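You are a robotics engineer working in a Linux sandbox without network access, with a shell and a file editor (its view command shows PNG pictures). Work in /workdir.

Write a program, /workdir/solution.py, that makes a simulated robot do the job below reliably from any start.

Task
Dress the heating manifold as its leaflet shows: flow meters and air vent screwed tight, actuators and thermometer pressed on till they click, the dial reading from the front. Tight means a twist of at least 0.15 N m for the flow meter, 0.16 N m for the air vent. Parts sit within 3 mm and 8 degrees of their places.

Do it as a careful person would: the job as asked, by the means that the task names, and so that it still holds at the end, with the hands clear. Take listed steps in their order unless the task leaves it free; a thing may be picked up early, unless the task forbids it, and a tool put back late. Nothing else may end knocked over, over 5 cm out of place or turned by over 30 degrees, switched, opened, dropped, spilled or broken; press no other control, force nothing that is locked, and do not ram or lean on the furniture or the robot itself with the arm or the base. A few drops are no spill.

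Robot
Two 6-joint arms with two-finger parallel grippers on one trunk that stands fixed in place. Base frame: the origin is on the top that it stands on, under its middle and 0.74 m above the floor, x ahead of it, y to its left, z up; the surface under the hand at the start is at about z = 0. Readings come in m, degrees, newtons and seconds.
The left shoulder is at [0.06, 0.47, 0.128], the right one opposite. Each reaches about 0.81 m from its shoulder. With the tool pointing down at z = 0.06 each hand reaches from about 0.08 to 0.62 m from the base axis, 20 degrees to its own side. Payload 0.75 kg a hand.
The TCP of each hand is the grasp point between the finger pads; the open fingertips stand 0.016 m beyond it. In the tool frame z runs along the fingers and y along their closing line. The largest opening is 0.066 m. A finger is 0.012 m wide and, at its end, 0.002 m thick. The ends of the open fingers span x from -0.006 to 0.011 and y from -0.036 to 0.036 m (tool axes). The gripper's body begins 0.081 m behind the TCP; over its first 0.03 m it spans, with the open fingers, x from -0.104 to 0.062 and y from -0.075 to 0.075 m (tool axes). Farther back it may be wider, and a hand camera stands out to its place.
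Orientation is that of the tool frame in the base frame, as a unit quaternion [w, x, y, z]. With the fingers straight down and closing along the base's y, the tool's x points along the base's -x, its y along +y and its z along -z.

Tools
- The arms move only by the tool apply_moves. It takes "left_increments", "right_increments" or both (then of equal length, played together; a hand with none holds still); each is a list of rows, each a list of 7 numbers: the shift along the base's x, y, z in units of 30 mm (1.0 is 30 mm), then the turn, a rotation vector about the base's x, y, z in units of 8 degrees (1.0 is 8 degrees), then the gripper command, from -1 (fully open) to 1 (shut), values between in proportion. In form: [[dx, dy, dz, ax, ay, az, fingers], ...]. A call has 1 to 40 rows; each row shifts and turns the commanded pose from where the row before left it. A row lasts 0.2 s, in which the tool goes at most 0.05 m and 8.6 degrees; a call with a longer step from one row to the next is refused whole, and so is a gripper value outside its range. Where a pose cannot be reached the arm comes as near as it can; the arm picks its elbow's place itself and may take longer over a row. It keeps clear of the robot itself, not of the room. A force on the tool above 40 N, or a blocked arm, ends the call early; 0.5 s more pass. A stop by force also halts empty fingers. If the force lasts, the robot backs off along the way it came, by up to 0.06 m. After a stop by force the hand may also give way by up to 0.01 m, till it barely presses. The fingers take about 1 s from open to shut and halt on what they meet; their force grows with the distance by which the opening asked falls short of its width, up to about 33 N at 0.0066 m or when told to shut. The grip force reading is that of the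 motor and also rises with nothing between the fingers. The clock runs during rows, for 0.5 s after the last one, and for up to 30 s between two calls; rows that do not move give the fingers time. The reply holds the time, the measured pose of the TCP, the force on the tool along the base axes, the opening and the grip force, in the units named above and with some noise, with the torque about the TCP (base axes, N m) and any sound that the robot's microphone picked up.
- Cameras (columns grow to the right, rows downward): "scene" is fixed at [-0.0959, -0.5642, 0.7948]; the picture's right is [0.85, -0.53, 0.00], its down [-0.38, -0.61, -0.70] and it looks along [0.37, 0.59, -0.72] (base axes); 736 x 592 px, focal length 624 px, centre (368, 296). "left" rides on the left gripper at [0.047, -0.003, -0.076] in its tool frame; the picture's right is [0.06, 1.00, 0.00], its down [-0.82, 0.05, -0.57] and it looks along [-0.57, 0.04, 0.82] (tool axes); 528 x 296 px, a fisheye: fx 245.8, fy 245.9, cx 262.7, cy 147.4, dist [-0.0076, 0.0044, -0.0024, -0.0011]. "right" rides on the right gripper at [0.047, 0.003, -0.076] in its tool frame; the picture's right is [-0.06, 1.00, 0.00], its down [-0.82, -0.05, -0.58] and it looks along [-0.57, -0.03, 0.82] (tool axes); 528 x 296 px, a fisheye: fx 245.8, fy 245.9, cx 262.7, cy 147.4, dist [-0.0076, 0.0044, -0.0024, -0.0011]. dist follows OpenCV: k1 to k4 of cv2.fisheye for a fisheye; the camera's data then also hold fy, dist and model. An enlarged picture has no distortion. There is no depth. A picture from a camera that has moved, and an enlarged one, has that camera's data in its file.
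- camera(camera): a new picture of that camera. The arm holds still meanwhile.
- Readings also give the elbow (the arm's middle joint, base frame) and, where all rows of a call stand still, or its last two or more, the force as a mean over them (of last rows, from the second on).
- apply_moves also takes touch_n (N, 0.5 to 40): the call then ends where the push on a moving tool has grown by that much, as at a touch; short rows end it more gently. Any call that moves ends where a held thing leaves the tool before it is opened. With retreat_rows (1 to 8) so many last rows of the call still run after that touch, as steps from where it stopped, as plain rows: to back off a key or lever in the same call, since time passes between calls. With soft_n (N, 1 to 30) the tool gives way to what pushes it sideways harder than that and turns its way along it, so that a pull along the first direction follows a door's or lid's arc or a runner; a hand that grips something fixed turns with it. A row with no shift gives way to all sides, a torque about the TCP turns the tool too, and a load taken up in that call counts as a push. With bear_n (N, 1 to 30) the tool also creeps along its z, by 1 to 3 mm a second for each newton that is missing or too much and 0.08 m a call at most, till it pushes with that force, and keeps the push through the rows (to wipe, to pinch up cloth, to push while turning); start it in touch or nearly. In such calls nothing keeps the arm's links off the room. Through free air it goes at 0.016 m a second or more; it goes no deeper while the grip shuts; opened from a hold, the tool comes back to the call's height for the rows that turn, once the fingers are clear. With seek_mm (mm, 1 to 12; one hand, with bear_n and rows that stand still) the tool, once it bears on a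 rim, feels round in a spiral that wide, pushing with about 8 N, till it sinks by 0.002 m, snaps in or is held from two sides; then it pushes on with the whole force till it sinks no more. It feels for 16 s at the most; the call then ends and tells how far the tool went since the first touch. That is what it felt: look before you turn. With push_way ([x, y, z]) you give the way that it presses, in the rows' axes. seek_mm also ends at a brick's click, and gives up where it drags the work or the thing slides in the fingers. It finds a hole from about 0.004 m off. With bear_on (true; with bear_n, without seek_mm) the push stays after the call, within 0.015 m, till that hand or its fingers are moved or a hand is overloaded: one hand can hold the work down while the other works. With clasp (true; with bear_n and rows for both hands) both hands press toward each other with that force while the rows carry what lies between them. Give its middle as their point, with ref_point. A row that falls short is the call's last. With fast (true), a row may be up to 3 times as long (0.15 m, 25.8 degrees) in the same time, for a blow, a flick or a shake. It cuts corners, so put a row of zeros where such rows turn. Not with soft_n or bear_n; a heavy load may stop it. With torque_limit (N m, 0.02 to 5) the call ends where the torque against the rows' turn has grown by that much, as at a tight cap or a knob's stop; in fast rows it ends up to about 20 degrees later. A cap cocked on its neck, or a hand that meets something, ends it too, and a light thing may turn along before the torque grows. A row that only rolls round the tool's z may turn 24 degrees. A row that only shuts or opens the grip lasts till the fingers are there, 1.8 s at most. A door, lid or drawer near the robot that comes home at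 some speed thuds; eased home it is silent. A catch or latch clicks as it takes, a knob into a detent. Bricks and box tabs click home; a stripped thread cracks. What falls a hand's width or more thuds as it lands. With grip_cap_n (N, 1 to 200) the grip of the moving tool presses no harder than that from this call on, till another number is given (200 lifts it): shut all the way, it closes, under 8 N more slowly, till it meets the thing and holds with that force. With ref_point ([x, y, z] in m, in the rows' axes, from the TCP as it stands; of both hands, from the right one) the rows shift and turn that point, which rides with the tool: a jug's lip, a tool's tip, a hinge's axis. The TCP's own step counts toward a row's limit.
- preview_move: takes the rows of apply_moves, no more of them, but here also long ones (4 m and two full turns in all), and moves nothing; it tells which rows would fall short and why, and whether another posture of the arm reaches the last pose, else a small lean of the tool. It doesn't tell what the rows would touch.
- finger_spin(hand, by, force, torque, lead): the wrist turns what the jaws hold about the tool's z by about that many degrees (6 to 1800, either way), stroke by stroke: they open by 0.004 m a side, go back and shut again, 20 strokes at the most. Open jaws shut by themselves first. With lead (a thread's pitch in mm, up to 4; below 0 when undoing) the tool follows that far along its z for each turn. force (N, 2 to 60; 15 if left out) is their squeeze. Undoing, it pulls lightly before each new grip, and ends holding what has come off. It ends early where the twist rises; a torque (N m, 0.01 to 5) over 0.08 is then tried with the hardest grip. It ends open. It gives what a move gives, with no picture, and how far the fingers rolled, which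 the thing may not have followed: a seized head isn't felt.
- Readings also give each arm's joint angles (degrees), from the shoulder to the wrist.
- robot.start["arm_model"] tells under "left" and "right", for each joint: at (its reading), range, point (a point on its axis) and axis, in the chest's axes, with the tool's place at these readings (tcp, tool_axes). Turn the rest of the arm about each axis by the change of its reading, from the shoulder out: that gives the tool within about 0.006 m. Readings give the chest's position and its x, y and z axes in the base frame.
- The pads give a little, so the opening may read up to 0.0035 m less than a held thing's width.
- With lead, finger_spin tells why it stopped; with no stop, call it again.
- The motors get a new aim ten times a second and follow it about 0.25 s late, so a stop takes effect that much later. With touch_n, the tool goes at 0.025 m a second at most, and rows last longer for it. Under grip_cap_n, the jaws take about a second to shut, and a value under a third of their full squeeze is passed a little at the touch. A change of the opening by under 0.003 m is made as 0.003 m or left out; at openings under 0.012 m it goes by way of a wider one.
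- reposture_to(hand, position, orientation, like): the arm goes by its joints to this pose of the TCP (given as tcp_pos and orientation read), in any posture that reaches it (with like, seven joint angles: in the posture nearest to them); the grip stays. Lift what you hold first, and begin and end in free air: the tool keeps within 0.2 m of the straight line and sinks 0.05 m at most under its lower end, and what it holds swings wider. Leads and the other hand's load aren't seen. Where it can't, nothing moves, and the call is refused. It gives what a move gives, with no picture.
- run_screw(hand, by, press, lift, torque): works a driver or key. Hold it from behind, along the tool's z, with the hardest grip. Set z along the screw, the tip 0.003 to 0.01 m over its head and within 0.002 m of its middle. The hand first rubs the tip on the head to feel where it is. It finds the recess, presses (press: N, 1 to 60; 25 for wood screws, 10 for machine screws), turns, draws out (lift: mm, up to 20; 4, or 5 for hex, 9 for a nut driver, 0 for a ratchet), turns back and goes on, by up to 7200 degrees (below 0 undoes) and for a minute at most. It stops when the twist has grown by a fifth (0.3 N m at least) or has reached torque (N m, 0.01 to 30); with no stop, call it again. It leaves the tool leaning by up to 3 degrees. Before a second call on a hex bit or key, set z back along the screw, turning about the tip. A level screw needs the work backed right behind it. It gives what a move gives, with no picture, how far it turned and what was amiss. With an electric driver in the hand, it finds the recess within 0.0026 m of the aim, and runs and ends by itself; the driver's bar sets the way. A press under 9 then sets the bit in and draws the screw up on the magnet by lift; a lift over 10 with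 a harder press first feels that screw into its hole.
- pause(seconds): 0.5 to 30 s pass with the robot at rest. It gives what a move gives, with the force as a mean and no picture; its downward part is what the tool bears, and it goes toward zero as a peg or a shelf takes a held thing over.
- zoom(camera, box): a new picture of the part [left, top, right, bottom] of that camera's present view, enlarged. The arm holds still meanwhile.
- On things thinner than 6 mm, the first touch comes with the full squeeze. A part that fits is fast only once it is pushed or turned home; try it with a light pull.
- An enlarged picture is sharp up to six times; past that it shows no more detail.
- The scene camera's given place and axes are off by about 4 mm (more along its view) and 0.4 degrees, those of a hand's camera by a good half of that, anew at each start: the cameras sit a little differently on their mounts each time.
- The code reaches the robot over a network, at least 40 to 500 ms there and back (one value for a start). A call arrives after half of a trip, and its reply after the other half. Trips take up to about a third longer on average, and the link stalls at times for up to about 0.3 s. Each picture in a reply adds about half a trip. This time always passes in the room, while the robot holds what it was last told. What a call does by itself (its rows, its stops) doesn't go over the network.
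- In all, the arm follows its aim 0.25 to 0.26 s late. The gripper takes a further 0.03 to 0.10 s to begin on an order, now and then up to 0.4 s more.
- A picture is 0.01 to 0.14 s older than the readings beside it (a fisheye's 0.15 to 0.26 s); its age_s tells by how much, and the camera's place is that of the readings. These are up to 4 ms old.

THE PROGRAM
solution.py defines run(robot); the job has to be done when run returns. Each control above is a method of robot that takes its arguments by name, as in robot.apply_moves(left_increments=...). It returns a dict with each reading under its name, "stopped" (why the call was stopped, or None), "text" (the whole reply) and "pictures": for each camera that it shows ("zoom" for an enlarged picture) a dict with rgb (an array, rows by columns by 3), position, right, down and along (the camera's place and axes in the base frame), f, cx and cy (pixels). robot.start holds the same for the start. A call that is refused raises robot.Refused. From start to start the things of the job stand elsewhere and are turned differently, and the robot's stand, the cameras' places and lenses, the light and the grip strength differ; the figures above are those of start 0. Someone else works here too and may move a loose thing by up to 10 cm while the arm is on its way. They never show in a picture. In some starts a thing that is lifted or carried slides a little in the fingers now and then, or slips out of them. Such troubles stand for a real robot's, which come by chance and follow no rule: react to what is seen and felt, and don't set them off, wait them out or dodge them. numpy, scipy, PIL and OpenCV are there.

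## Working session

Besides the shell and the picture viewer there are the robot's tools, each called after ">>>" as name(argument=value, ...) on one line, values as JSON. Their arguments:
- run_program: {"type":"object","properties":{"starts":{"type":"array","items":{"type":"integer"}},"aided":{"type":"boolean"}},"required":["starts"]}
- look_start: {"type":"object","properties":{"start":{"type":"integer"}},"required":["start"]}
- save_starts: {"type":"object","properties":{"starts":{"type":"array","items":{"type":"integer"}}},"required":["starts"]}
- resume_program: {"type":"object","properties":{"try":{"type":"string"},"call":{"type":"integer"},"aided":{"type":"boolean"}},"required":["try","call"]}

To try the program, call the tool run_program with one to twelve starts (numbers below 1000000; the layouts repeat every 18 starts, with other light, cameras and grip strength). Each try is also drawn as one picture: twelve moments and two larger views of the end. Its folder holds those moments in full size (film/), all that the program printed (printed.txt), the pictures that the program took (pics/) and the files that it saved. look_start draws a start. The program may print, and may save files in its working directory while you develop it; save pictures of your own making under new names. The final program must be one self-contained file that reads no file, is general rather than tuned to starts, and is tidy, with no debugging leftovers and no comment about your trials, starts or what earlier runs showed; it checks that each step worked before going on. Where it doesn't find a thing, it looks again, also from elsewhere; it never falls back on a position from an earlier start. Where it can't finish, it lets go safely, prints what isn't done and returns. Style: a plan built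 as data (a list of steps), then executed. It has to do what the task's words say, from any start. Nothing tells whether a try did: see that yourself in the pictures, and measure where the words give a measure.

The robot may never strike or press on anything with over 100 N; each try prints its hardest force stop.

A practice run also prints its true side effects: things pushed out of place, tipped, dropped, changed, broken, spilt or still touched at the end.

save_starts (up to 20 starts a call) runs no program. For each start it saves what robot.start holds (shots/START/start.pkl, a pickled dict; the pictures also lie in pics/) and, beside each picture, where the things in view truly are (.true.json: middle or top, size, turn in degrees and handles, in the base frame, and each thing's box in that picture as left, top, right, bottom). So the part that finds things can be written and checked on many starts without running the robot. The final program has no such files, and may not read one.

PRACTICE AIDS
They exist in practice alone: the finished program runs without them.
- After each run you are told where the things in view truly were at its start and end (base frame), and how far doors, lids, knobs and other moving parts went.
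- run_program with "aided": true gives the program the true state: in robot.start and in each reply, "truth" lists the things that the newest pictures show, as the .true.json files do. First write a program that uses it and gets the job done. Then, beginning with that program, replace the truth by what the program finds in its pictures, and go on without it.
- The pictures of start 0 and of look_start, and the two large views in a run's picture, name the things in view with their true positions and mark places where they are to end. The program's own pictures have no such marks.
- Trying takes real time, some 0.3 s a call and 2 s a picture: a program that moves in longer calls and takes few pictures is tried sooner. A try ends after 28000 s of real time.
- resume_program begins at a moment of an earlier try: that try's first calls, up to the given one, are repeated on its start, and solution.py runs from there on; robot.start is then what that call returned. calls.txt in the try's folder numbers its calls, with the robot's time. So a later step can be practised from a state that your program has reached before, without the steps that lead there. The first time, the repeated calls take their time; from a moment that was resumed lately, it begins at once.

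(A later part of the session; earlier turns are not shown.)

```bash
cd /workdir && ls && cat build.sh && wc -l src/* && cat src/a_head.py src/b_kin.py
```

```text
__pycache__
build.sh
dev.py
mont.py
pics
runs
shots
solution.py
src
start0
tmp
#!/bin/bash
cd /workdir; cat src/[a-s]_*.py $(for t in "$@"; do echo src/$t.py; done) > solution.py; python3 -m py_compile solution.py
   65 src/a_head.py
   33 src/arm0.py
   33 src/b_kin.py
  275 src/c_fit.py
  164 src/d_arm.py
   35 src/e_parts.py
  117 src/f_rig.py
  135 src/old_d_arm.txt
   19 src/t1.py
   15 src/t10.py
   23 src/t11.py
   21 src/t12.py
   23 src/t13.py
   15 src/t14.py
   16 src/t15.py
   28 src/t2.py
   28 src/t3.py
   21 src/t4.py
   17 src/t5.py
   16 src/t6.py
   14 src/t7.py
   20 src/t8.py
   11 src/t9.py
   70 src/t_rig.py
 1214 total
"""Dress the floor heating manifold as its leaflet shows."""
from dataclasses import dataclass, field

import cv2
import numpy as np
from scipy.spatial.transform import Rotation

MM = 0.001
UP = np.array([0.0, 0.0, 1.0])


# ---------------------------------------------------------------- geometry

def unit(v):
    v = np.asarray(v, float)
    return v / (np.linalg.norm(v, axis=-1, keepdims=True) + 1e-12)


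def turn(axis, degrees):
    return Rotation.from_rotvec(unit(axis) * np.radians(degrees)).as_matrix()


def turn_vector(rotation):
    return Rotation.from_matrix(rotation).as_rotvec(degrees=True)


def turn_between(a, b):
    """The shortest rotation that takes direction a to direction b."""
    return turn(np.cross(a, b), angle_between(a, b))


def angle_between(a, b):
    return np.degrees(np.arctan2(np.linalg.norm(np.cross(a, b)), np.dot(a, b)))


def heading(v):
    return np.degrees(np.arctan2(v[1], v[0]))


def wrap(degrees):
    return (degrees + 180.0) % 360.0 - 180.0


def pose(position=(0, 0, 0), rotation=np.eye(3)):
    matrix = np.eye(4)
    matrix[:3, :3], matrix[:3, 3] = rotation, position
    return matrix


def inverse(matrix):
    return pose(-matrix[:3, :3].T @ matrix[:3, 3], matrix[:3, :3].T)


def carry(matrix, points):
    return np.asarray(points, float) @ matrix[:3, :3].T + matrix[:3, 3]


def shifted(matrix, shift):
    return pose(matrix[:3, 3] + shift, matrix[:3, :3])


def turned(matrix, rotation, about):
    return pose(about + rotation @ (matrix[:3, 3] - about), rotation @ matrix[:3, :3])


# ---------------------------------------------------------------- kinematics

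UPPER_ARM, UPPER_BEND, FOREARM, HAND = 0.3059, 11.31, 0.3, 0.2
AXIS_Y = np.array([0.0, 1.0, 0.0])
DOWN = np.diag([-1.0, 1.0, -1.0])
JOINT_LOW = np.array([-172.0, -100.0, 24.0, -172.0, -100.0, -172.0])
JOINT_HIGH = np.array([172.0, 68.0, 172.0, 172.0, 123.0, 172.0])


def forward(shoulder, joints):
    """Tool pose for the joints: waist, shoulder, elbow, forearm roll, wrist pitch and tool roll."""
    waist, lift, elbow, twist, pitch, roll = joints
    upper, fore = np.radians([lift + UPPER_BEND, lift + elbow])
    reach = [UPPER_ARM * np.sin(upper) + FOREARM * np.sin(fore), 0, UPPER_ARM * np.cos(upper) + FOREARM * np.cos(fore)]
    rotation = (Rotation.from_euler("ZY", [waist, lift + elbow], degrees=True)
                * Rotation.from_euler("ZYZ", [twist, pitch, roll], degrees=True)).as_matrix()
    return pose(shoulder + turn(UP, waist) @ reach + HAND * rotation[:, 2], rotation)


def backward(shoulder, tool, near=np.zeros(6)):
    """Joints for a tool pose, the roll nearest to near's; the elbow is straight where the arm is too short."""
    wrist = tool[:3, 3] - HAND * tool[:3, 2] - shoulder
    span = np.linalg.norm(wrist)
    bend = np.arccos(np.clip((span ** 2 - UPPER_ARM ** 2 - FOREARM ** 2) / (2 * UPPER_ARM * FOREARM), -1, 1))
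    upper = (np.arctan2(np.hypot(*wrist[:2]), wrist[2])
             - np.arctan2(FOREARM * np.sin(bend), UPPER_ARM + FOREARM * np.cos(bend)))
    waist, lift, elbow = heading(wrist), np.degrees(upper) - UPPER_BEND, np.degrees(bend) + UPPER_BEND
    rest = Rotation.from_euler("ZY", [waist, lift + elbow], degrees=True).as_matrix().T @ tool[:3, :3]
    twist, roll = heading(rest[:, 2]), heading([-rest[2, 0], rest[2, 1]])
    pitch = angle_between(rest[:, 2], UP)
    return np.array([waist, lift, elbow, twist, pitch, near[5] + wrap(roll - near[5])])
```

```bash
cd /workdir && cat src/c_fit.py src/d_arm.py
```

```text
# ---------------------------------------------------------------- pictures and edge fitting

BRASS, RED, BLUE, STEEL, DARK, WHITE, ANY = range(7)


class View:
    """A picture, its camera, and one map for each colour cue."""

    def __init__(self, picture):
        self.rgb = np.asarray(picture["rgb"])
        self.height, self.width = self.rgb.shape[:2]
        self.f, self.centre = float(picture["f"]), np.array([picture["cx"], picture["cy"]]) - 0.5
        self.fisheye = picture.get("model") == "fisheye"
        self.dist = np.asarray(picture.get("dist", np.zeros(4)), float)
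        axes = np.column_stack([picture["right"], picture["down"], picture["along"]])
        self.pose = pose(picture["position"], Rotation.from_matrix(axes).as_matrix())
        self.hidden = np.zeros((self.height, self.width), bool)
        self.colour = cv2.GaussianBlur(self.rgb.astype(np.float32), (0, 0), 0.7)
        r, g, b = cv2.split(self.colour)
        light = np.log(0.3 * r + 0.55 * g + 0.15 * b + 20)
        self.cues = np.stack([
            (g - b) / (g + b + 20) / 0.35, (r - g) / (r + g + 20) / 0.35, (b - r) / (b + r + 20) / 0.35,
            (b - 0.5 * (r + g)) / (b + 0.5 * (r + g) + 20) / 0.15, -light / 0.6,
            np.log(b + 20) / 0.45, light / 0.45])

    def bend(self, theta):
        return theta * (1 + sum(k * theta ** (2 * i + 2) for i, k in enumerate(self.dist)))

    def pixel(self, points):
        """Pixels of points given in the camera's frame."""
        points = np.asarray(points, float)
        flat, depth = points[..., :2], points[..., 2:]
        if not self.fisheye:
            return self.centre + self.f * flat / np.maximum(depth, 1e-4)
        theta = np.minimum(np.arctan2(np.linalg.norm(flat, axis=-1, keepdims=True), depth), 1.45)
        return self.centre + self.f * self.bend(theta) * unit(flat)

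    def ray(self, pixels):
        """Unit rays in the camera's frame."""
        flat = (np.asarray(pixels, float) - self.centre) / self.f
        if not self.fisheye:
            return unit(np.concatenate([flat, np.ones_like(flat[..., :1])], -1))
        bent = theta = np.linalg.norm(flat, axis=-1, keepdims=True)
        for _ in range(5):
            theta = theta + bent - self.bend(np.minimum(theta, 1.45))
        return np.concatenate([np.sin(theta) * unit(flat), np.cos(theta)], -1)

    def shows(self, pixels, margin=3):
        u, v = np.moveaxis(np.rint(pixels).astype(int), -1, 0)
        inside = (u >= margin) & (u < self.width - margin) & (v >= margin) & (v < self.height - margin)
        return inside & ~self.hidden[np.clip(v, 0, self.height - 1), np.clip(u, 0, self.width - 1)]

    def read(self, cues, pixels):
        """Each row of pixels, read from the map of that row's cue."""
        spots = np.clip(pixels, 0, [self.width - 1, self.height - 1]).astype(np.float32)
        spots[..., 1] += (cues * self.height)[:, None]
        return cv2.remap(self.cues.reshape(-1, self.width), spots, None, cv2.INTER_LINEAR)


@dataclass
class Outline:
    """Points on a shape's visible edges, with the edges' directions, outward normals and colour cues."""
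    points: np.ndarray
    along: np.ndarray
    out: np.ndarray
    cues: np.ndarray

    def only(self, keep):
        return Outline(self.points[keep], self.along[keep], self.out[keep], self.cues[keep])

    def in_picture(self, view, placed):
        """Pixels and outward normals in a view, with the shape placed in the camera's frame."""
        spot = view.pixel(carry(placed, self.points))
        along = unit(view.pixel(carry(placed, self.points + 1e-4 * self.along)) - spot)
        normal = along[:, ::-1] * [1, -1]
        out = view.pixel(carry(placed, self.points + 1e-4 * self.out)) - spot
        return spot, normal * np.where(np.sum(normal * out, 1) < 0, -1, 1)[:, None]


class Shape:
    """A thing made of cylinders and boxes (given in mm), which knows its edges as seen from anywhere."""

    def __init__(self, spacing):
        self.spacing, self.rods, self.rims, self.solids = spacing, [], [], []

    def rod(self, start, end, radius, cue, sparse=1.0, corner=(0, 0, 0)):
        """The two flanks of a round bar; as a box's edge it only outlines on the side of its corner."""
        count = max(2, round(np.linalg.norm(np.subtract(end, start)) / (self.spacing * sparse)))
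        steps = (np.arange(count)[:, None] + 0.5) / count
        points = np.asarray(start) + steps * np.subtract(end, start)
        self.rods += [[*p * MM, *unit(np.subtract(end, start)), radius * MM, cue, *corner] for p in points]

    def rim(self, xy, z, radius, cue, side=0, inward=False):
        """A level circle; side +1 or -1 keeps the part that outlines a top or a bottom, 0 all of it."""
        count = max(10, round(2 * np.pi * radius / self.spacing))
        for a in np.arange(count) * 2 * np.pi / count:
            c, s = np.cos(a), np.sin(a)
            self.rims.append([(xy[0] + radius * c) * MM, (xy[1] + radius * s) * MM, z * MM, c, s,
                              cue, side, -1 if inward else 1])

    def cylinder(self, xy, z0, z1, radius, cue=None):
        self.solids.append(np.array([*xy, (z0 + z1) / 2, radius, 0, (z1 - z0) / 2]) * MM)
        if cue is not None:
            self.rod((*xy, z0), (*xy, z1), radius, cue)

    def box(self, middle, size, cue=None, rounding=0.0, sparse=1.0):
        middle, half = np.asarray(middle, float), np.asarray(size, float) / 2
        self.solids.append(np.array([*middle, *(half - 0.3 * rounding)]) * MM)
        for axis in range(3) if cue is not None else ():
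            for a, b in ((1, 1), (1, -1), (-1, 1), (-1, -1)):
                start, end = (np.roll([way, a, b], axis) * (half - rounding) for way in (-1, 1))
                if half[axis] - rounding > 2:
                    self.rod(middle + start, middle + end, rounding, cue, sparse, np.roll([0, a, b], axis))

    def hides(self, eye, points):
        """Whether a solid lies between the eye and each point."""
        solids = np.array(self.solids)[:, None]
        start, half = eye - solids[..., :3], np.maximum(solids[..., 3:] - 0.2 * MM, 0)
        ray = np.where(np.abs(points - eye) < 1e-9, 1e-9, points - eye)[None]
        a, b = (-half - start) / ray, (half - start) / ray
        enter, leave = np.minimum(a, b), np.maximum(a, b)
        flat = np.sum(ray[..., :2] ** 2, -1)
        closest = -np.sum(start[..., :2] * ray[..., :2], -1) / flat
        chord = closest ** 2 - (np.sum(start[..., :2] ** 2, -1) - half[..., 0] ** 2) / flat
        chord = np.sign(chord) * np.sqrt(np.abs(chord))
        is_round = solids[..., 4] == 0
        first = np.maximum(np.where(is_round, closest - chord, enter[..., :2].max(-1)), enter[..., 2])
        last = np.minimum(np.where(is_round, closest + chord, leave[..., :2].min(-1)), leave[..., 2])
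        return ((first < last) & (first < 1) & (last > 0)).any(0)

    def edges(self, eye):
        """All candidate edge points, and which of them show from the eye."""
        rods, rims = np.array(self.rods).reshape(-1, 11), np.array(self.rims).reshape(-1, 8)
        along, radius = rods[:, 3:6], rods[:, 6:7]
        sight = eye - rods[:, :3]
        sight = sight - along * np.sum(sight * along, 1, keepdims=True)
        share = np.minimum(radius / np.linalg.norm(sight, axis=1, keepdims=True), 1)
        outs = [share * unit(sight) + way * np.sqrt(1 - share ** 2) * np.cross(along, unit(sight))
                for way in (1, -1)]
        radial = np.column_stack([rims[:, 3:5], np.zeros(len(rims))])
        sight = unit(eye - rims[:, :3])
        facing = np.sum(sight * radial, 1) > 0
        outlines = (rims[:, 6] == 0) | (facing != (rims[:, 6] * sight[:, 2] > 0))
        outline = Outline(
            np.vstack([rods[:, :3] + radius * outs[0], rods[:, :3] + radius * outs[1], rims[:, :3]]),
            np.vstack([along, along, np.cross(UP, radial)]), np.vstack([*outs, radial * rims[:, 7:]]),
            np.concatenate([rods[:, 7], rods[:, 7], rims[:, 5]]).astype(int))
        beside = np.vstack([*outs, np.zeros_like(radial)]) * 0.6 * MM
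        shown = np.concatenate([(out * rods[:, 8:] >= 0).all(1) for out in outs] + [outlines])
        return outline, shown & ~self.hides(eye, outline.points + beside)

    def outline(self, view, placed, blockers=()):
        """The edges that a view shows; blockers are (shape, pose) pairs in the camera's frame."""
        outline, shown = self.edges(inverse(placed)[:3, 3])
        points = carry(placed, outline.points)
        shown &= (points[:, 2] > 0.01) & view.shows(view.pixel(points))
        for shape, where in blockers:
            shown &= ~shape.hides(inverse(where)[:3, 3], carry(inverse(where), points))
        return outline.only(shown)


def edge_strength(view, cues, spots, normals, offsets, width=1.0):
    """How well each point, moved along its normal by each offset, lies on an edge of its cue (0 to 1)."""
    line = spots[:, None] + offsets[None, :, None] * normals[:, None]
    across, along = width * normals[:, None], normals[:, None, ::-1] * [1, -1]
    step = sum(view.read(cues, line - across + k * along) - view.read(cues, line + across + k * along)
               for k in (-1.5, 0, 1.5)) / 3
    step = np.where((cues == ANY)[:, None], np.abs(step), np.maximum(step, 0))
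    return step / (step + 0.4)


def centre_on_edges(view, spots, normals):
    """Move points to where the colour itself changes fastest; the cues put an edge toward its darker side."""
    offsets = np.arange(-2.5, 2.6, 0.5)
    line = (spots[:, None] + offsets[None, :, None] * normals[:, None]).astype(np.float32)
    colours = cv2.remap(view.colour, line, None, cv2.INTER_LINEAR, borderMode=cv2.BORDER_REPLICATE)
    change = np.sum((colours[:, 2:] - colours[:, :-2]) ** 2, -1)
    weights = change ** 2 * np.exp(-0.5 * (offsets[1:-1] / 1.5) ** 2) + 1e-6
    return spots + normals * (weights @ offsets[1:-1] / weights.sum(1))[:, None]


def match_edges(view, outline, placed, reach):
    """For each outline point the nearest good edge: its pixel, normal and weight."""
    spots, normals = outline.in_picture(view, placed)
    pitch = max(0.5, reach / 8)
    offsets = np.arange(-np.ceil(2.2 * reach / pitch) - 1, np.ceil(2.2 * reach / pitch) + 1.5) * pitch
    strength = edge_strength(view, outline.cues, spots, normals, offsets, max(1.0, pitch))
    before, here, after = strength[:, :-2], strength[:, 1:-1], strength[:, 2:]
    merit = np.where((here >= before) & (here > after), here, 0) * np.exp(-0.5 * (offsets[1:-1] / reach) ** 2)
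    best = (np.arange(len(spots)), merit.argmax(1))
    curve = np.minimum(before[best] - 2 * here[best] + after[best], -1e-6)
    offset = offsets[1:-1][best[1]] + pitch * np.clip(0.5 * (before[best] - after[best]) / curve, -0.5, 0.5)
    found = spots + offset[:, None] * normals
    if reach <= 2:
        found = centre_on_edges(view, found, normals)
    return found, normals, np.where((merit[best] > 0) & view.shows(found), here[best] ** 2, 0)


@dataclass
class Fit:
    """A shape's pose in a camera's frame, the share of its edges that were found, and their number."""
    placed: np.ndarray
    support: float = 0.0
    count: int = 0
    information: np.ndarray = field(default_factory=lambda: np.zeros((6, 6)))


def nudge(placed, step):
    return placed @ pose(step[:3], Rotation.from_rotvec(step[3:]).as_matrix())


def difference(placed, other):
    """The step that nudges placed onto other."""
    relative = inverse(placed) @ other
    return np.concatenate([relative[:3, 3], Rotation.from_matrix(relative[:3, :3]).as_rotvec()])


def fit_shape(view, shape, placed, prior, reaches=(6, 4, 3, 2, 1.5, 1.2), blockers=()):
    """Move a shape onto the picture's edges. prior(pose) gives residuals, in standard deviations."""
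    basis = np.eye(6) * 1e-5
    for reach in reaches:
        outline = shape.outline(view, placed, blockers)
        if len(outline.cues) < 12:
            return Fit(placed)
        found, normals, weights = match_edges(view, outline, placed, reach)

        def residuals(at):
            return np.concatenate([np.sum((view.pixel(carry(at, outline.points)) - found) * normals, 1), prior(at)])

        base = residuals(placed)
        slopes = np.column_stack([(residuals(nudge(placed, d)) - base) / 1e-5 for d in basis])
        step, count = np.zeros(6), len(weights)
        for _ in range(5):
            miss = (base + slopes @ step)[:count]
            trust = np.ones(len(base))
            trust[:count] = weights / (1 + (miss / (0.5 * reach)) ** 2) / max(1.0, 0.5 * reach) ** 2
            information = slopes.T @ (trust[:, None] * slopes)
            step = -np.linalg.solve(information + np.eye(6), slopes.T @ (trust * base))
        placed = nudge(placed, step)
    near = np.abs((base + slopes @ step)[:count]) < max(1.2, reach)
    return Fit(placed, float(np.mean(near & (weights > 0.04))), count, information)


def best_shifts(view, outline, placed, span, pitch, keep=1):
    """Slide an outline over the picture; gives (score, pixel shift) for the best few places."""
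    spots, normals = outline.in_picture(view, placed)
    grid = np.arange(-np.ceil(span / pitch), np.ceil(span / pitch) + 1) * pitch
    shifts = np.stack(np.meshgrid(grid, grid), -1).reshape(-1, 2)
    moved, across = spots[:, None] + shifts[None], max(1.0, pitch) * normals[:, None]
    step = view.read(outline.cues, moved - across) - view.read(outline.cues, moved + across)
    step = np.where((outline.cues == ANY)[:, None], 0.5 * np.abs(step), np.maximum(step, 0))
    shown = view.shows(moved)
    scores = (np.sum(shown * step / (step + 0.4), 0) / (0.7 * shown.sum(0) + 0.3 * len(spots))).astype(np.float32)
    square = scores.reshape(len(grid), -1)
    peaks = np.flatnonzero(square >= cv2.dilate(square, np.ones((5, 5), np.uint8)))
    return [(scores[i], shifts[i]) for i in peaks[np.argsort(-scores[peaks])][:keep]]


def search_shape(view, shape, guesses, span, prior, blockers=(), pitch=3.0, tries=3):
    """Fit a shape from the best starts within span pixels of any of the guessed poses."""
    starts = []
    for guess in guesses:
        outline = shape.outline(view, guess, blockers)
        if len(outline.cues) < 12:
            continue
        outline = outline.only(np.unique(np.linspace(0, len(outline.cues) - 1, 240).astype(int)))
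        middle = np.median(view.pixel(carry(guess, outline.points)), 0)
        for score, shift in best_shifts(view, outline, guess, span, pitch, keep=2):
            swing = turn_between(view.ray(middle), view.ray(middle + shift))
            starts.append((score, turned(guess, swing, np.zeros(3))))
    starts.sort(key=lambda start: -start[0])
    fits = [fit_shape(view, shape, placed, prior, blockers=blockers) for _, placed in starts[:tries]]
    return max(fits, key=lambda fit: fit.support * fit.count ** 0.25, default=Fit(guesses[0]))


# ---------------------------------------------------------------- the arms

STIFFNESS = np.array([3.3, 3.3, 3.4, 0.88, 1.9, 0.4])          # N m for each degree
SAG = np.array([0, 0.155, 0.125, 0, 0.3, 0])                   # degrees for each N m of the arm's weight
DRAG = np.array([0.13, 0.235, 0.13, 0.15, 0.17, 0.17])         # degrees that friction takes without a load
OPENING = 66 * MM
# How far off an arm may be: joint zeros (degrees), its foot (m), its camera's place (m) and axes (rad).
ARM_DOUBT = np.array([1.5, 1.0, 1.0, 3.0, 2.0, 2.0, *[2.5 * MM] * 6, *[0.005] * 3])


class Setback(Exception):
    """A step did not go as it should."""


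def friction_band(joints):
    """How far each joint's command leads it when it stands freely, and how much more it takes to move it."""
    elbow = UPPER_ARM * np.sin(np.radians(joints[1] + UPPER_BEND))
    wrist = elbow + FOREARM * np.sin(np.radians(joints[1] + joints[2]))
    hand = wrist + 0.09 * np.sin(np.radians(joints[1] + joints[2] + joints[4]))
    weight = np.array([0, 8.3 * (elbow + hand) + 3.9 * wrist, 3.9 * (wrist - elbow) + 8.3 * (hand - elbow),
                       0, 8.3 * (hand - wrist), 0])
    return -SAG * weight, DRAG + 0.075 * np.abs(weight)


class Arm:
    """One arm: its readings, where its tool truly is, and moves that make up for sag and friction."""

    def __init__(self, rig, name, start):
        self.rig, self.name = rig, name
        self.signs = np.array([-1, 1, 1, -1, 1, -1]) if name == "left" else np.ones(6)
        self.errors, self.bias = np.zeros(len(ARM_DOUBT)), np.zeros(6)
        self.fingers = -1.0
        self.shoulder = np.array(start["arm_model"][name]["point"][1]) + start["chest position"]
        self.read(start)
        self.command = self.reading
        self.mount = inverse(self.reading) @ View(start["pictures"][name]).pose

    def read(self, reply):
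        w, x, y, z = reply[self.name + "_orientation"]
        self.reading = pose(reply[self.name + "_tcp_pos"], Rotation.from_quat([x, y, z, w]).as_matrix())
        self.joints = np.array(reply[self.name + "_joint angles"])[[0, 1, 3, 4, 5, 6]] * self.signs
        self.joints = backward(self.shoulder, self.reading, self.joints)
        self.width = reply[self.name + "_width"]
        self.squeeze = reply[self.name + "_finger_force"]
        self.force = np.array(reply[self.name + "_wrist_force"])
        self.moment = np.array(reply[self.name + "_moment"])

    @property
    def tool(self):
        return self.true_tool(self.errors)

    @property
    def camera(self):
        return self.tool @ self.true_mount(self.errors)

    def true_tool(self, errors):
        return forward(self.shoulder + errors[6:9], self.joints + errors[:6])

    def true_mount(self, errors):
        return nudge(self.mount, errors[9:])

    def joints_for(self, tool):
        """The joint readings at which the tool truly has this pose; None if it can't."""
        joints = backward(self.shoulder + self.errors[6:9], tool) - self.errors[:6]
        return joints if (JOINT_LOW < joints).all() and (joints < JOINT_HIGH).all() else None

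    def torques(self):
        """What each motor gives beyond holding the arm up."""
        wrench = np.concatenate([self.force, self.moment])
        here = forward(self.shoulder, self.joints) @ pose((0, 0, -HAND))
        slopes = []
        for step in np.eye(6) * 0.01:
            there = forward(self.shoulder, self.joints + step) @ pose((0, 0, -HAND))
            slopes.append(np.concatenate([np.degrees(there[:3, 3] - here[:3, 3]),
                                          turn_vector(there[:3, :3] @ here[:3, :3].T)]) / 0.01)
        return -np.array(slopes) @ wrench

    def lead(self):
        return backward(self.shoulder, self.command, self.joints) - self.joints

    def restate(self):
        """Name the command outright, so that it is known exactly."""
        self.command = forward(self.shoulder, self.joints + friction_band(self.joints)[0])
        x, y, z, w = Rotation.from_matrix(self.command[:3, :3]).as_quat()
        self.rig.call("reposture_to", hand=self.name, position=self.command[:3, 3].tolist(), orientation=[w, x, y, z])

    def path(self, waypoints, step):
        """Joint readings along straight lines of the wrist through the waypoints, slowing down at the end."""
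        path = [self.joints]
        for number, tool in enumerate(waypoints, 1):
            start, end = path[-1], self.joints_for(tool)
            if end is None:
                raise Setback(f"the {self.name} arm can't reach {tool[:3, 3].round(3)}")
            a, b = (forward(self.shoulder, joints) @ pose((0, 0, -HAND)) for joints in (start, end))
            length = np.linalg.norm(b[:3, 3] - a[:3, 3])
            swing = np.abs(end - start)[3:].max() / 7 + abs(end[0] - start[0]) / 12
            count = int(np.ceil(max(length / step, swing, 1)))
            shares = list(np.arange(1, count + 1) / count)
            while number == len(waypoints) and length * (1 - ([0] + shares)[-2]) > 4 * MM:
                shares.insert(-1, 0.4 * ([0] + shares)[-2] + 0.6)
            for share in shares:
                joints = start + share * (end - start)
                wrist = pose(a[:3, 3] + share * (b[:3, 3] - a[:3, 3]), forward(self.shoulder, joints)[:3, :3])
                path.append(backward(self.shoulder, wrist @ pose((0, 0, HAND)), joints))
        return path

    def rows_to(self, commands):
        """Rows that take the command through these poses."""
        rows = []
        for a, b in zip([self.command, *commands], commands):
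            shift, swing = b[:3, 3] - a[:3, 3], turn_vector(b[:3, :3] @ a[:3, :3].T)
            count = int(np.ceil(max(np.linalg.norm(shift) / 0.048, np.linalg.norm(swing) / 8.4, 1)))
            rows += [[*shift / count / 0.03, *swing / count / 8, self.fingers]] * count
        return rows

    def still(self, count=2):
        return [[0, 0, 0, 0, 0, 0, self.fingers]] * count

    def play(self, rows, **options):
        """Run rows, in as many calls as they need, and keep track of the command; gives the last reply."""
        for first in range(0, len(rows), 40):
            some = np.array(rows[first:first + 40], float)
            reply = self.rig.call("apply_moves", **{self.name + "_increments": some.tolist()}, **options)
            for row in some:
                swing = Rotation.from_rotvec(8 * row[3:6], degrees=True).as_matrix()
                self.command = pose(self.command[:3, 3] + 0.03 * row[:3], swing @ self.command[:3, :3])
            if "out of reach" in reply["text"]:
                self.restate()
                raise Setback(f"the {self.name} arm fell short")
            if reply["stopped"]:
                self.command = self.reading
                break
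        return reply

    def move(self, *waypoints, step=0.04, **options):
        """Go through the waypoints, each joint's command leading it by what its sag and friction take."""
        path = self.path(waypoints, step)
        ways, commands = np.zeros(6), []
        for before, after in zip(path, path[1:]):
            ways = np.where(np.abs(after - before) > 0.02, np.sign(after - before), ways)
            rest, drag = friction_band(after)
            commands.append(forward(self.shoulder, after + rest + ways * drag + self.bias))
        reply = self.play(self.rows_to(commands) + self.still(), **options)
        self.last_miss = path[-1] - self.joints
        self.ways = ways
        return reply

    def miss(self, tool):
        """How far the tool is from a pose, with a degree counted as a millimetre."""
        here = self.tool
        return max(np.linalg.norm(tool[:3, 3] - here[:3, 3]),
                   np.linalg.norm(turn_vector(tool[:3, :3] @ here[:3, :3].T)) * MM)

    def settle(self, tool, within=0.8 * MM, tries=4):
        for _ in range(tries):
            if self.miss(tool) < within:
                break
            self.move(tool, step=0.01)

    def open_to(self, width, **options):
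        self.fingers = float(np.clip(1 - 2 * width / OPENING, -1, 1))
        return self.play(self.still(2), **options)
```

```bash
cd /workdir && cat src/e_parts.py src/f_rig.py src/t_rig.py dev.py
```

```text
# ---------------------------------------------------------------- the kit (mm)

BOARD_TOP = 9 * MM
PORT_X, END_X, RED_Y, BLUE_Y = (-65, -5, 55), 118.1, 50, -45
BAR_TOP, BOSS_TOP, VALVE_TOP, POCKET_TOP = 78.7, 93, 95, 103


def manifold_shape():
    """Origin under the plate's middle, the ball valves toward -x, the red bar toward +y."""
    shape = Shape(2.0)
    shape.box((0, 0, 4.7), (328.2, 168.2, 3), STEEL, 0.3, 2)
    for y, cue in ((RED_Y, RED), (BLUE_Y, BLUE)):
        shape.box((15, y, BAR_TOP - 16.7), (249.4, 33.4, 33.4), BRASS, 4.5, 2)
        shape.box((-136.9, y, BAR_TOP + 7.4), (42.8, 11.1, 8.2), cue, 2)
        shape.box((-134, y, BAR_TOP - 16), (48, 30, 30))
        shape.box((144, y, BAR_TOP - 16), (10, 28, 28))
    for x in (*PORT_X, END_X):
        shape.cylinder((x, RED_Y), BAR_TOP, BOSS_TOP, 12.3, ANY)
        shape.rim((x, RED_Y), BOSS_TOP - 0.3, 12.3, ANY)
        shape.rim((x, RED_Y), BOSS_TOP, 7.6, ANY)
    for x in PORT_X:
        shape.cylinder((x, BLUE_Y), BAR_TOP, BAR_TOP + 5, 16)
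        shape.cylinder((x, BLUE_Y), BAR_TOP + 5, VALVE_TOP - 1, 13.3, ANY)
        shape.rim((x, BLUE_Y), VALVE_TOP - 1, 13.3, ANY, 1)
        shape.rim((x, BLUE_Y), VALVE_TOP, 12, ANY)
        shape.cylinder((x, BLUE_Y), VALVE_TOP, VALVE_TOP + 5.2, 1.9, STEEL)
        shape.rim((x, BLUE_Y), VALVE_TOP + 5.2, 1.9, STEEL, 1)
    shape.cylinder((END_X, BLUE_Y), BAR_TOP, POCKET_TOP, 8.8, ANY)
    shape.rim((END_X, BLUE_Y), POCKET_TOP - 0.4, 8.8, ANY)
    shape.rim((END_X, BLUE_Y), POCKET_TOP, 4.5, ANY)
    for x in (-103, 82):
        shape.box((x, 2.5, 27), (10, 145, 42))
    return shape


# ---------------------------------------------------------------- the hand as its own camera sees it (mm)

FINGER_EDGE = np.array([(11.88, 11.3, -4), (8.72, 0.13, 15.9), (-1.37, -0.15, 14.96), (-17.86, 4.51, -30)])
FINGER_PATCHES = (
    np.array([(8.7, 0.1, 15.9), (-1.4, -0.15, 15), (-28, 7.3, -57), (-10, 10, -85), (20, 65, -80), (19.5, 38, -52)]),
    np.array([(20, 10, -38), (21.5, 19, -37), (21.5, 35, -37), (19, 45, -39), (5, 62, -55), (-5, 12, -60)]))
WIDE_BOX = (114, 0, 414, 200)


class Fingers:
    """The edges of both fingers near their tips, in the tool's frame."""

    def __init__(self, width):
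        self.width = width

    def corners(self, points):
        return [(points * MM + [0, self.width / 2, 0]) * [1, side, 1] for side in (1, -1)]

    def outline(self, view, placed, blockers=()):
        points, along, out = [], [], []
        for corners in self.corners(FINGER_EDGE):
            for start, end, count in zip(corners, corners[1:], (14, 5, 24)):
                line = np.linspace(start, end, count + 2)[1:-1]
                points += list(line)
                along += [unit(end - start)] * count
                out += list(unit(line - corners.mean(0)))
        outline = Outline(np.array(points), np.array(along), np.array(out), np.full(len(points), DARK))
        return outline.only(view.shows(view.pixel(carry(placed, outline.points))))

    def hide(self, view, placed):
        mask = np.zeros(view.hidden.shape, np.uint8)
        for corners in (corners for patch in FINGER_PATCHES for corners in self.corners(patch)):
            border = np.concatenate([np.linspace(a, b, 12) for a, b in zip(corners, np.roll(corners, -1, 0))])
            cv2.fillPoly(mask, [np.clip(view.pixel(carry(placed, border)), -3000, 3000).astype(np.int32)], 1)
        view.hidden |= cv2.dilate(mask, np.ones((7, 7), np.uint8)) > 0


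# ---------------------------------------------------------------- the robot and what it believes

def gaussian_prior(placed, covariance):
    whiten = np.linalg.inv(np.linalg.cholesky(covariance))
    return lambda at: whiten @ difference(placed, at)


class Rig:
    """Both arms, and a Kalman filter over their errors and the manifold's place (x, y, heading)."""

    def __init__(self, robot):
        self.robot = robot
        self.arms = self.left, self.right = [Arm(self, name, robot.start) for name in ("left", "right")]
        count = len(ARM_DOUBT)
        self.slots = {self.left: slice(0, count), self.right: slice(count, 2 * count)}
        self.doubt = np.concatenate([ARM_DOUBT, ARM_DOUBT, [10 * MM, 10 * MM, 2.0]])
        self.state, self.covariance = np.zeros(len(self.doubt)), np.diag(self.doubt ** 2)
        for arm in self.arms:
            arm.errors = self.state[self.slots[arm]]

    def call(self, control, **arguments):
        reply = getattr(self.robot, control)(**arguments)
        for arm in self.arms if "left_tcp_pos" in reply else ():
            arm.read(reply)
        return reply

    def picture(self, camera, box=None):
        reply = self.call("camera", camera=camera) if box is None else self.call(
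            "zoom", camera=camera, box=[int(edge) for edge in box])
        return View(reply["pictures"][camera if box is None else "zoom"])

    def look(self, arm, box=WIDE_BOX):
        """A picture from a hand, with the fingers masked."""
        view = self.picture(arm.name, box)
        view.pose = arm.camera
        Fingers(arm.width).hide(view, inverse(arm.true_mount(arm.errors)))
        return view

    def manifold(self, state=None):
        x, y, degrees = (self.state if state is None else state)[-3:]
        return pose((x, y, BOARD_TOP), turn(UP, degrees))

    def loosen_manifold(self, shift, degrees):
        self.covariance[-3:, -3:] += np.diag([shift, shift, degrees]) ** 2

    def learn(self, view, shape, predict, jitter, enough, blockers=()):
        """Fit a shape whose pose in the view predict(state) gives, and update the filter if it is seen."""
        expected = predict(self.state)
        slopes = np.column_stack([difference(expected, predict(self.state + 0.01 * step)) / (0.01 * size)
                                  for step, size in zip(np.diag(self.doubt), self.doubt)])
        spread = (slopes @ (self.covariance + np.diag(jitter * self.doubt) ** 2) @ slopes.T
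                  + np.diag([0.3 * MM] * 3 + [0.001] * 3) ** 2)
        prior = gaussian_prior(expected, spread)
        fit = fit_shape(view, shape, expected, prior, blockers=blockers)
        if fit.support < 0.8:
            guesses = [turned(expected, turn(UP, degrees), np.zeros(3)) for degrees in (-3, 0, 3)]
            found = search_shape(view, shape, guesses, 0.13 * view.f, prior, blockers)
            fit = max(fit, found, key=lambda each: each.support * each.count ** 0.25)
        if fit.support > enough:
            gain = self.covariance @ slopes.T @ np.linalg.inv(spread)
            self.state += gain @ difference(expected, fit.placed)
            self.covariance -= gain @ (spread - np.linalg.inv(fit.information)) @ gain.T
        return fit

    def learn_mount(self, arm):
        slot = self.slots[arm]
        return self.learn(self.picture(arm.name, WIDE_BOX), Fingers(arm.width),
                          lambda state: inverse(arm.true_mount(state[slot])), 0.05, 0.6)

    def learn_manifold(self, arm, view, shape, blockers=()):
        slot = self.slots[arm]

        def predict(state):
            return inverse(arm.true_tool(state[slot]) @ arm.true_mount(state[slot])) @ self.manifold(state)

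        fit = self.learn(view, shape, predict, 0.1, 0.6, blockers)
        view.pose = arm.camera
        return fit


import pickle
np.set_printoptions(suppress=True, precision=1, linewidth=200)
class TRig(Rig):
    def __init__(self, robot, src=None, call=None):
        self.log=[]; self.tag=None; self.last=robot.start; self.first=robot.start
        if src:
            self.first=pickle.load(open('/workdir/runs/'+src+'/log.pkl','rb'))['start']
        class R: start=self.first
        super().__init__(R); self.robot=robot
        if src:
            self.restore(src); self.call('pause',seconds=0.5)
            L=pickle.load(open('/workdir/runs/'+src+'/log.pkl','rb'))['log']
            for a in self.arms:
                a.command=L[call]['state'][a.name]['command']
                for e in L[:call]:
                    if a.name+'_increments' in e['kw']: a.fingers=e['kw'][a.name+'_increments'][-1][6]
    def call(self,name,**kw):
        r=super().call(name,**kw); self.last=r
        self.log.append(dict(call=name,kw=kw,r=r,state={a.name:dict(joints=a.joints,tool=a.tool,camera=a.camera,width=a.width,tau=a.torques(),command=a.command) for a in self.arms},manifold=self.manifold(),tag=self.tag))
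        return r
    def save(self): pickle.dump(dict(log=self.log,start=self.first,state=self.state,cov=self.covariance,mounts=[a.mount for a in self.arms]),open('log.pkl','wb'))
    def restore(self,d):
        L=pickle.load(open('/workdir/runs/'+d+'/log.pkl','rb')); self.state[:]=L['state']; self.covariance=L['cov']
        for a,m in zip(self.arms,L['mounts']): a.mount=m
def tilted(arm,point,tilt=0,roll=0):
    h=heading(np.asarray(point)-arm.shoulder)
    return pose(point,turn(UP,h+roll)@turn(AXIS_Y,-tilt)@DOWN)
def truth(r,name): return [t for t in r['truth'] if t['name']==name]
def extra(r): return " | ".join(l for l in r["text"].split("\n") if not l.startswith(("left_","right_","time_s","chest","left joints","right joints")) and "cx and cy" not in l)[:500]
def home(a): a.move(tilted(a,a.shoulder*[1,1,0]+[0.26,0,0.25]))
MAN=manifold_shape()
def calibrate(rig,arms):
    M=truth(rig.robot.start,'heating manifold')[0]; C=np.array([*M['centre'][:2],0.09])
    rig.state[-3:]=[*M['centre'][:2],M['yaw']]; rig.covariance[-3:,-3:]=np.diag([.0004,.0004,.3])**2
    for a in rig.arms: a.restate(); home(a)
    for a in arms:
        d=unit((C-a.shoulder)*[1,1,0]); f=rig.learn_mount(a); s=[f.support]
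        for back,z,tilt,roll,side in [(0.25,0.25,25,0,0),(0.08,0.19,0,50,-0.07),(0.03,0.2,15,0,0)]:
            p=C-back*d+side*np.cross(UP,d); p[2]=z
            a.move(tilted(a,p,tilt,roll)); s.append(rig.learn_manifold(a,rig.look(a),MAN).support)
        print(a.name,np.array(s)*100,a.errors[:6],a.errors[6:12]*1000); home(a)
def pick(rig,a,p,width,yaw,up=0.08):
    G=pose(p,turn(UP,yaw)@DOWN)
    a.move(shifted(G,[0,0,0.1])); a.open_to(min(0.066,width+0.022)); a.settle(shifted(G,[0,0,0.1])); rig.look(a)
    a.move(shifted(G,[0,0,0.03])); a.settle(shifted(G,[0,0,0.03])); rig.look(a)
    a.move(G,step=0.01); rig.look(a); a.open_to(0); print('held',a.width,end=' '); 
    a.move(shifted(a.tool,[0,0,up]),step=0.015); rig.look(a); return G
def show(rig,a,b,tilt=0):
    s=np.sign(a.shoulder[1])
    a.move(shifted(a.tool,[0,0,0.24-a.tool[2,3]]))
    H=pose([0.33,0.06*s,0.24],turn(UP,-60*s)@DOWN); a.move(H)
    V=pose([0.33,-0.05*s,0.235],turn(UP,90*s)@turn(AXIS_Y,-60)@DOWN); b.move(shifted(V,[0,-0.1*s,0.03]),V)
    for T in (H,pose([0.33,0.06*s,0.24],turn(UP,-90*s)@turn(AXIS_Y,-55)@DOWN)):
        a.move(T); v=rig.look(b,None); c=v.pixel(carry(inverse(v.pose),carry(a.tool,[0,0,0.008]))); rig.look(b,[c[0]-55,c[1]-55,c[0]+55,c[1]+55])
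    b.move(shifted(V,[0,-0.1*s,0.03])); home(b); a.move(H)
def putback(rig,a,G):
    a.move(shifted(G,[0,0,0.18]),shifted(G,[0,0,0.025])); a.settle(shifted(G,[0,0,0.025])); a.move(G,step=0.008); a.open_to(a.width+0.016); a.move(shifted(G,[0,0,0.12])); a.open_to(0.066); home(a)
def port(rig,k):
    xy=[(PORT_X[0],RED_Y,BOSS_TOP),(PORT_X[1],RED_Y,BOSS_TOP),(PORT_X[2],RED_Y,BOSS_TOP),(END_X,RED_Y,BOSS_TOP),(PORT_X[0],BLUE_Y,VALVE_TOP),(PORT_X[1],BLUE_Y,VALVE_TOP),(PORT_X[2],BLUE_Y,VALVE_TOP),(END_X,BLUE_Y,POCKET_TOP)][k]
    return carry(rig.manifold(),np.array(xy)*MM)
def near(rig,name,p):
    ts=truth(rig.last,name)
    if not ts: return None
    t=min(ts,key=lambda t:np.linalg.norm(np.array(t['centre'])-p))
    return (np.round(np.array(t['centre'])*1000).tolist(),t['yaw'],t['tilt'],t['foot_top_z'])
def st(rig,a,name,msg=''):
    T=a.tool; print(msg,T[:3,3]*1000,'tilt %.1f'%angle_between(T[:3,2],-UP),'F',a.force,'w %.1f'%(a.width*1000),near(rig,name,T[:3,3]),rig.last['stopped'],extra(rig.last))
def roll_rows(a,deg,each=20):
    n=int(np.ceil(abs(deg)/each)); z=a.command[:3,2]
    return [[0,0,0,*(z*deg/n/8),a.fingers]]*n
import sys, json, pickle, glob, time, os
import numpy as np, cv2
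from PIL import Image
np.set_printoptions(suppress=True, precision=2, linewidth=200)
def load(*names):
    g={'__name__':'sol'}
    import types
    m=types.ModuleType('sol'); sys.modules['sol']=m
    exec(compile(''.join(open(f'/workdir/src/{n}.py').read() for n in names),'sol','exec'),m.__dict__)
    return m
def pic(png):
    d=json.load(open(png[:-4]+'.json')); d['rgb']=np.array(Image.open(png).convert('RGB')); return d
COL=[(255,0,255),(0,255,255),(255,255,0),(0,255,0),(255,128,0),(255,0,0),(0,80,255)]
def draw(view,items,scale=2,img=None):
    if img is None:
        img=view.rgb.copy(); img[view.hidden]=img[view.hidden]//2+np.array([0,40,60],np.uint8)
        img=cv2.resize(img,None,fx=scale,fy=scale,interpolation=cv2.INTER_CUBIC)
    for it in items:
        shape,placed=it[:2]
        o=shape.outline(view,placed,it[2] if len(it)>2 else ())
        if len(o.cues)==0: continue
        s,n=o.in_picture(view,placed)
        for p,c in zip(s,o.cues):
            cv2.circle(img,tuple(int(round(x*16)) for x in (p+0.5)*scale-0.5),16,COL[c%7],-1,cv2.LINE_AA,4)
    return img
def sheet(imgs,out,cols=3,labels=None):
    h=max(i.shape[0] for i in imgs); w=max(i.shape[1] for i in imgs); rows=(len(imgs)+cols-1)//cols
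    W=np.zeros((rows*h,cols*w,3),np.uint8)
    for k,i in enumerate(imgs):
        i=np.ascontiguousarray(i)
        if labels: cv2.putText(i,str(labels[k]),(3,14),0,0.45,(0,0,0),3); cv2.putText(i,str(labels[k]),(3,14),0,0.45,(0,255,255),1)
        W[k//cols*h:k//cols*h+i.shape[0],k%cols*w:k%cols*w+i.shape[1]]=i
    Image.fromarray(W).save(out)
```

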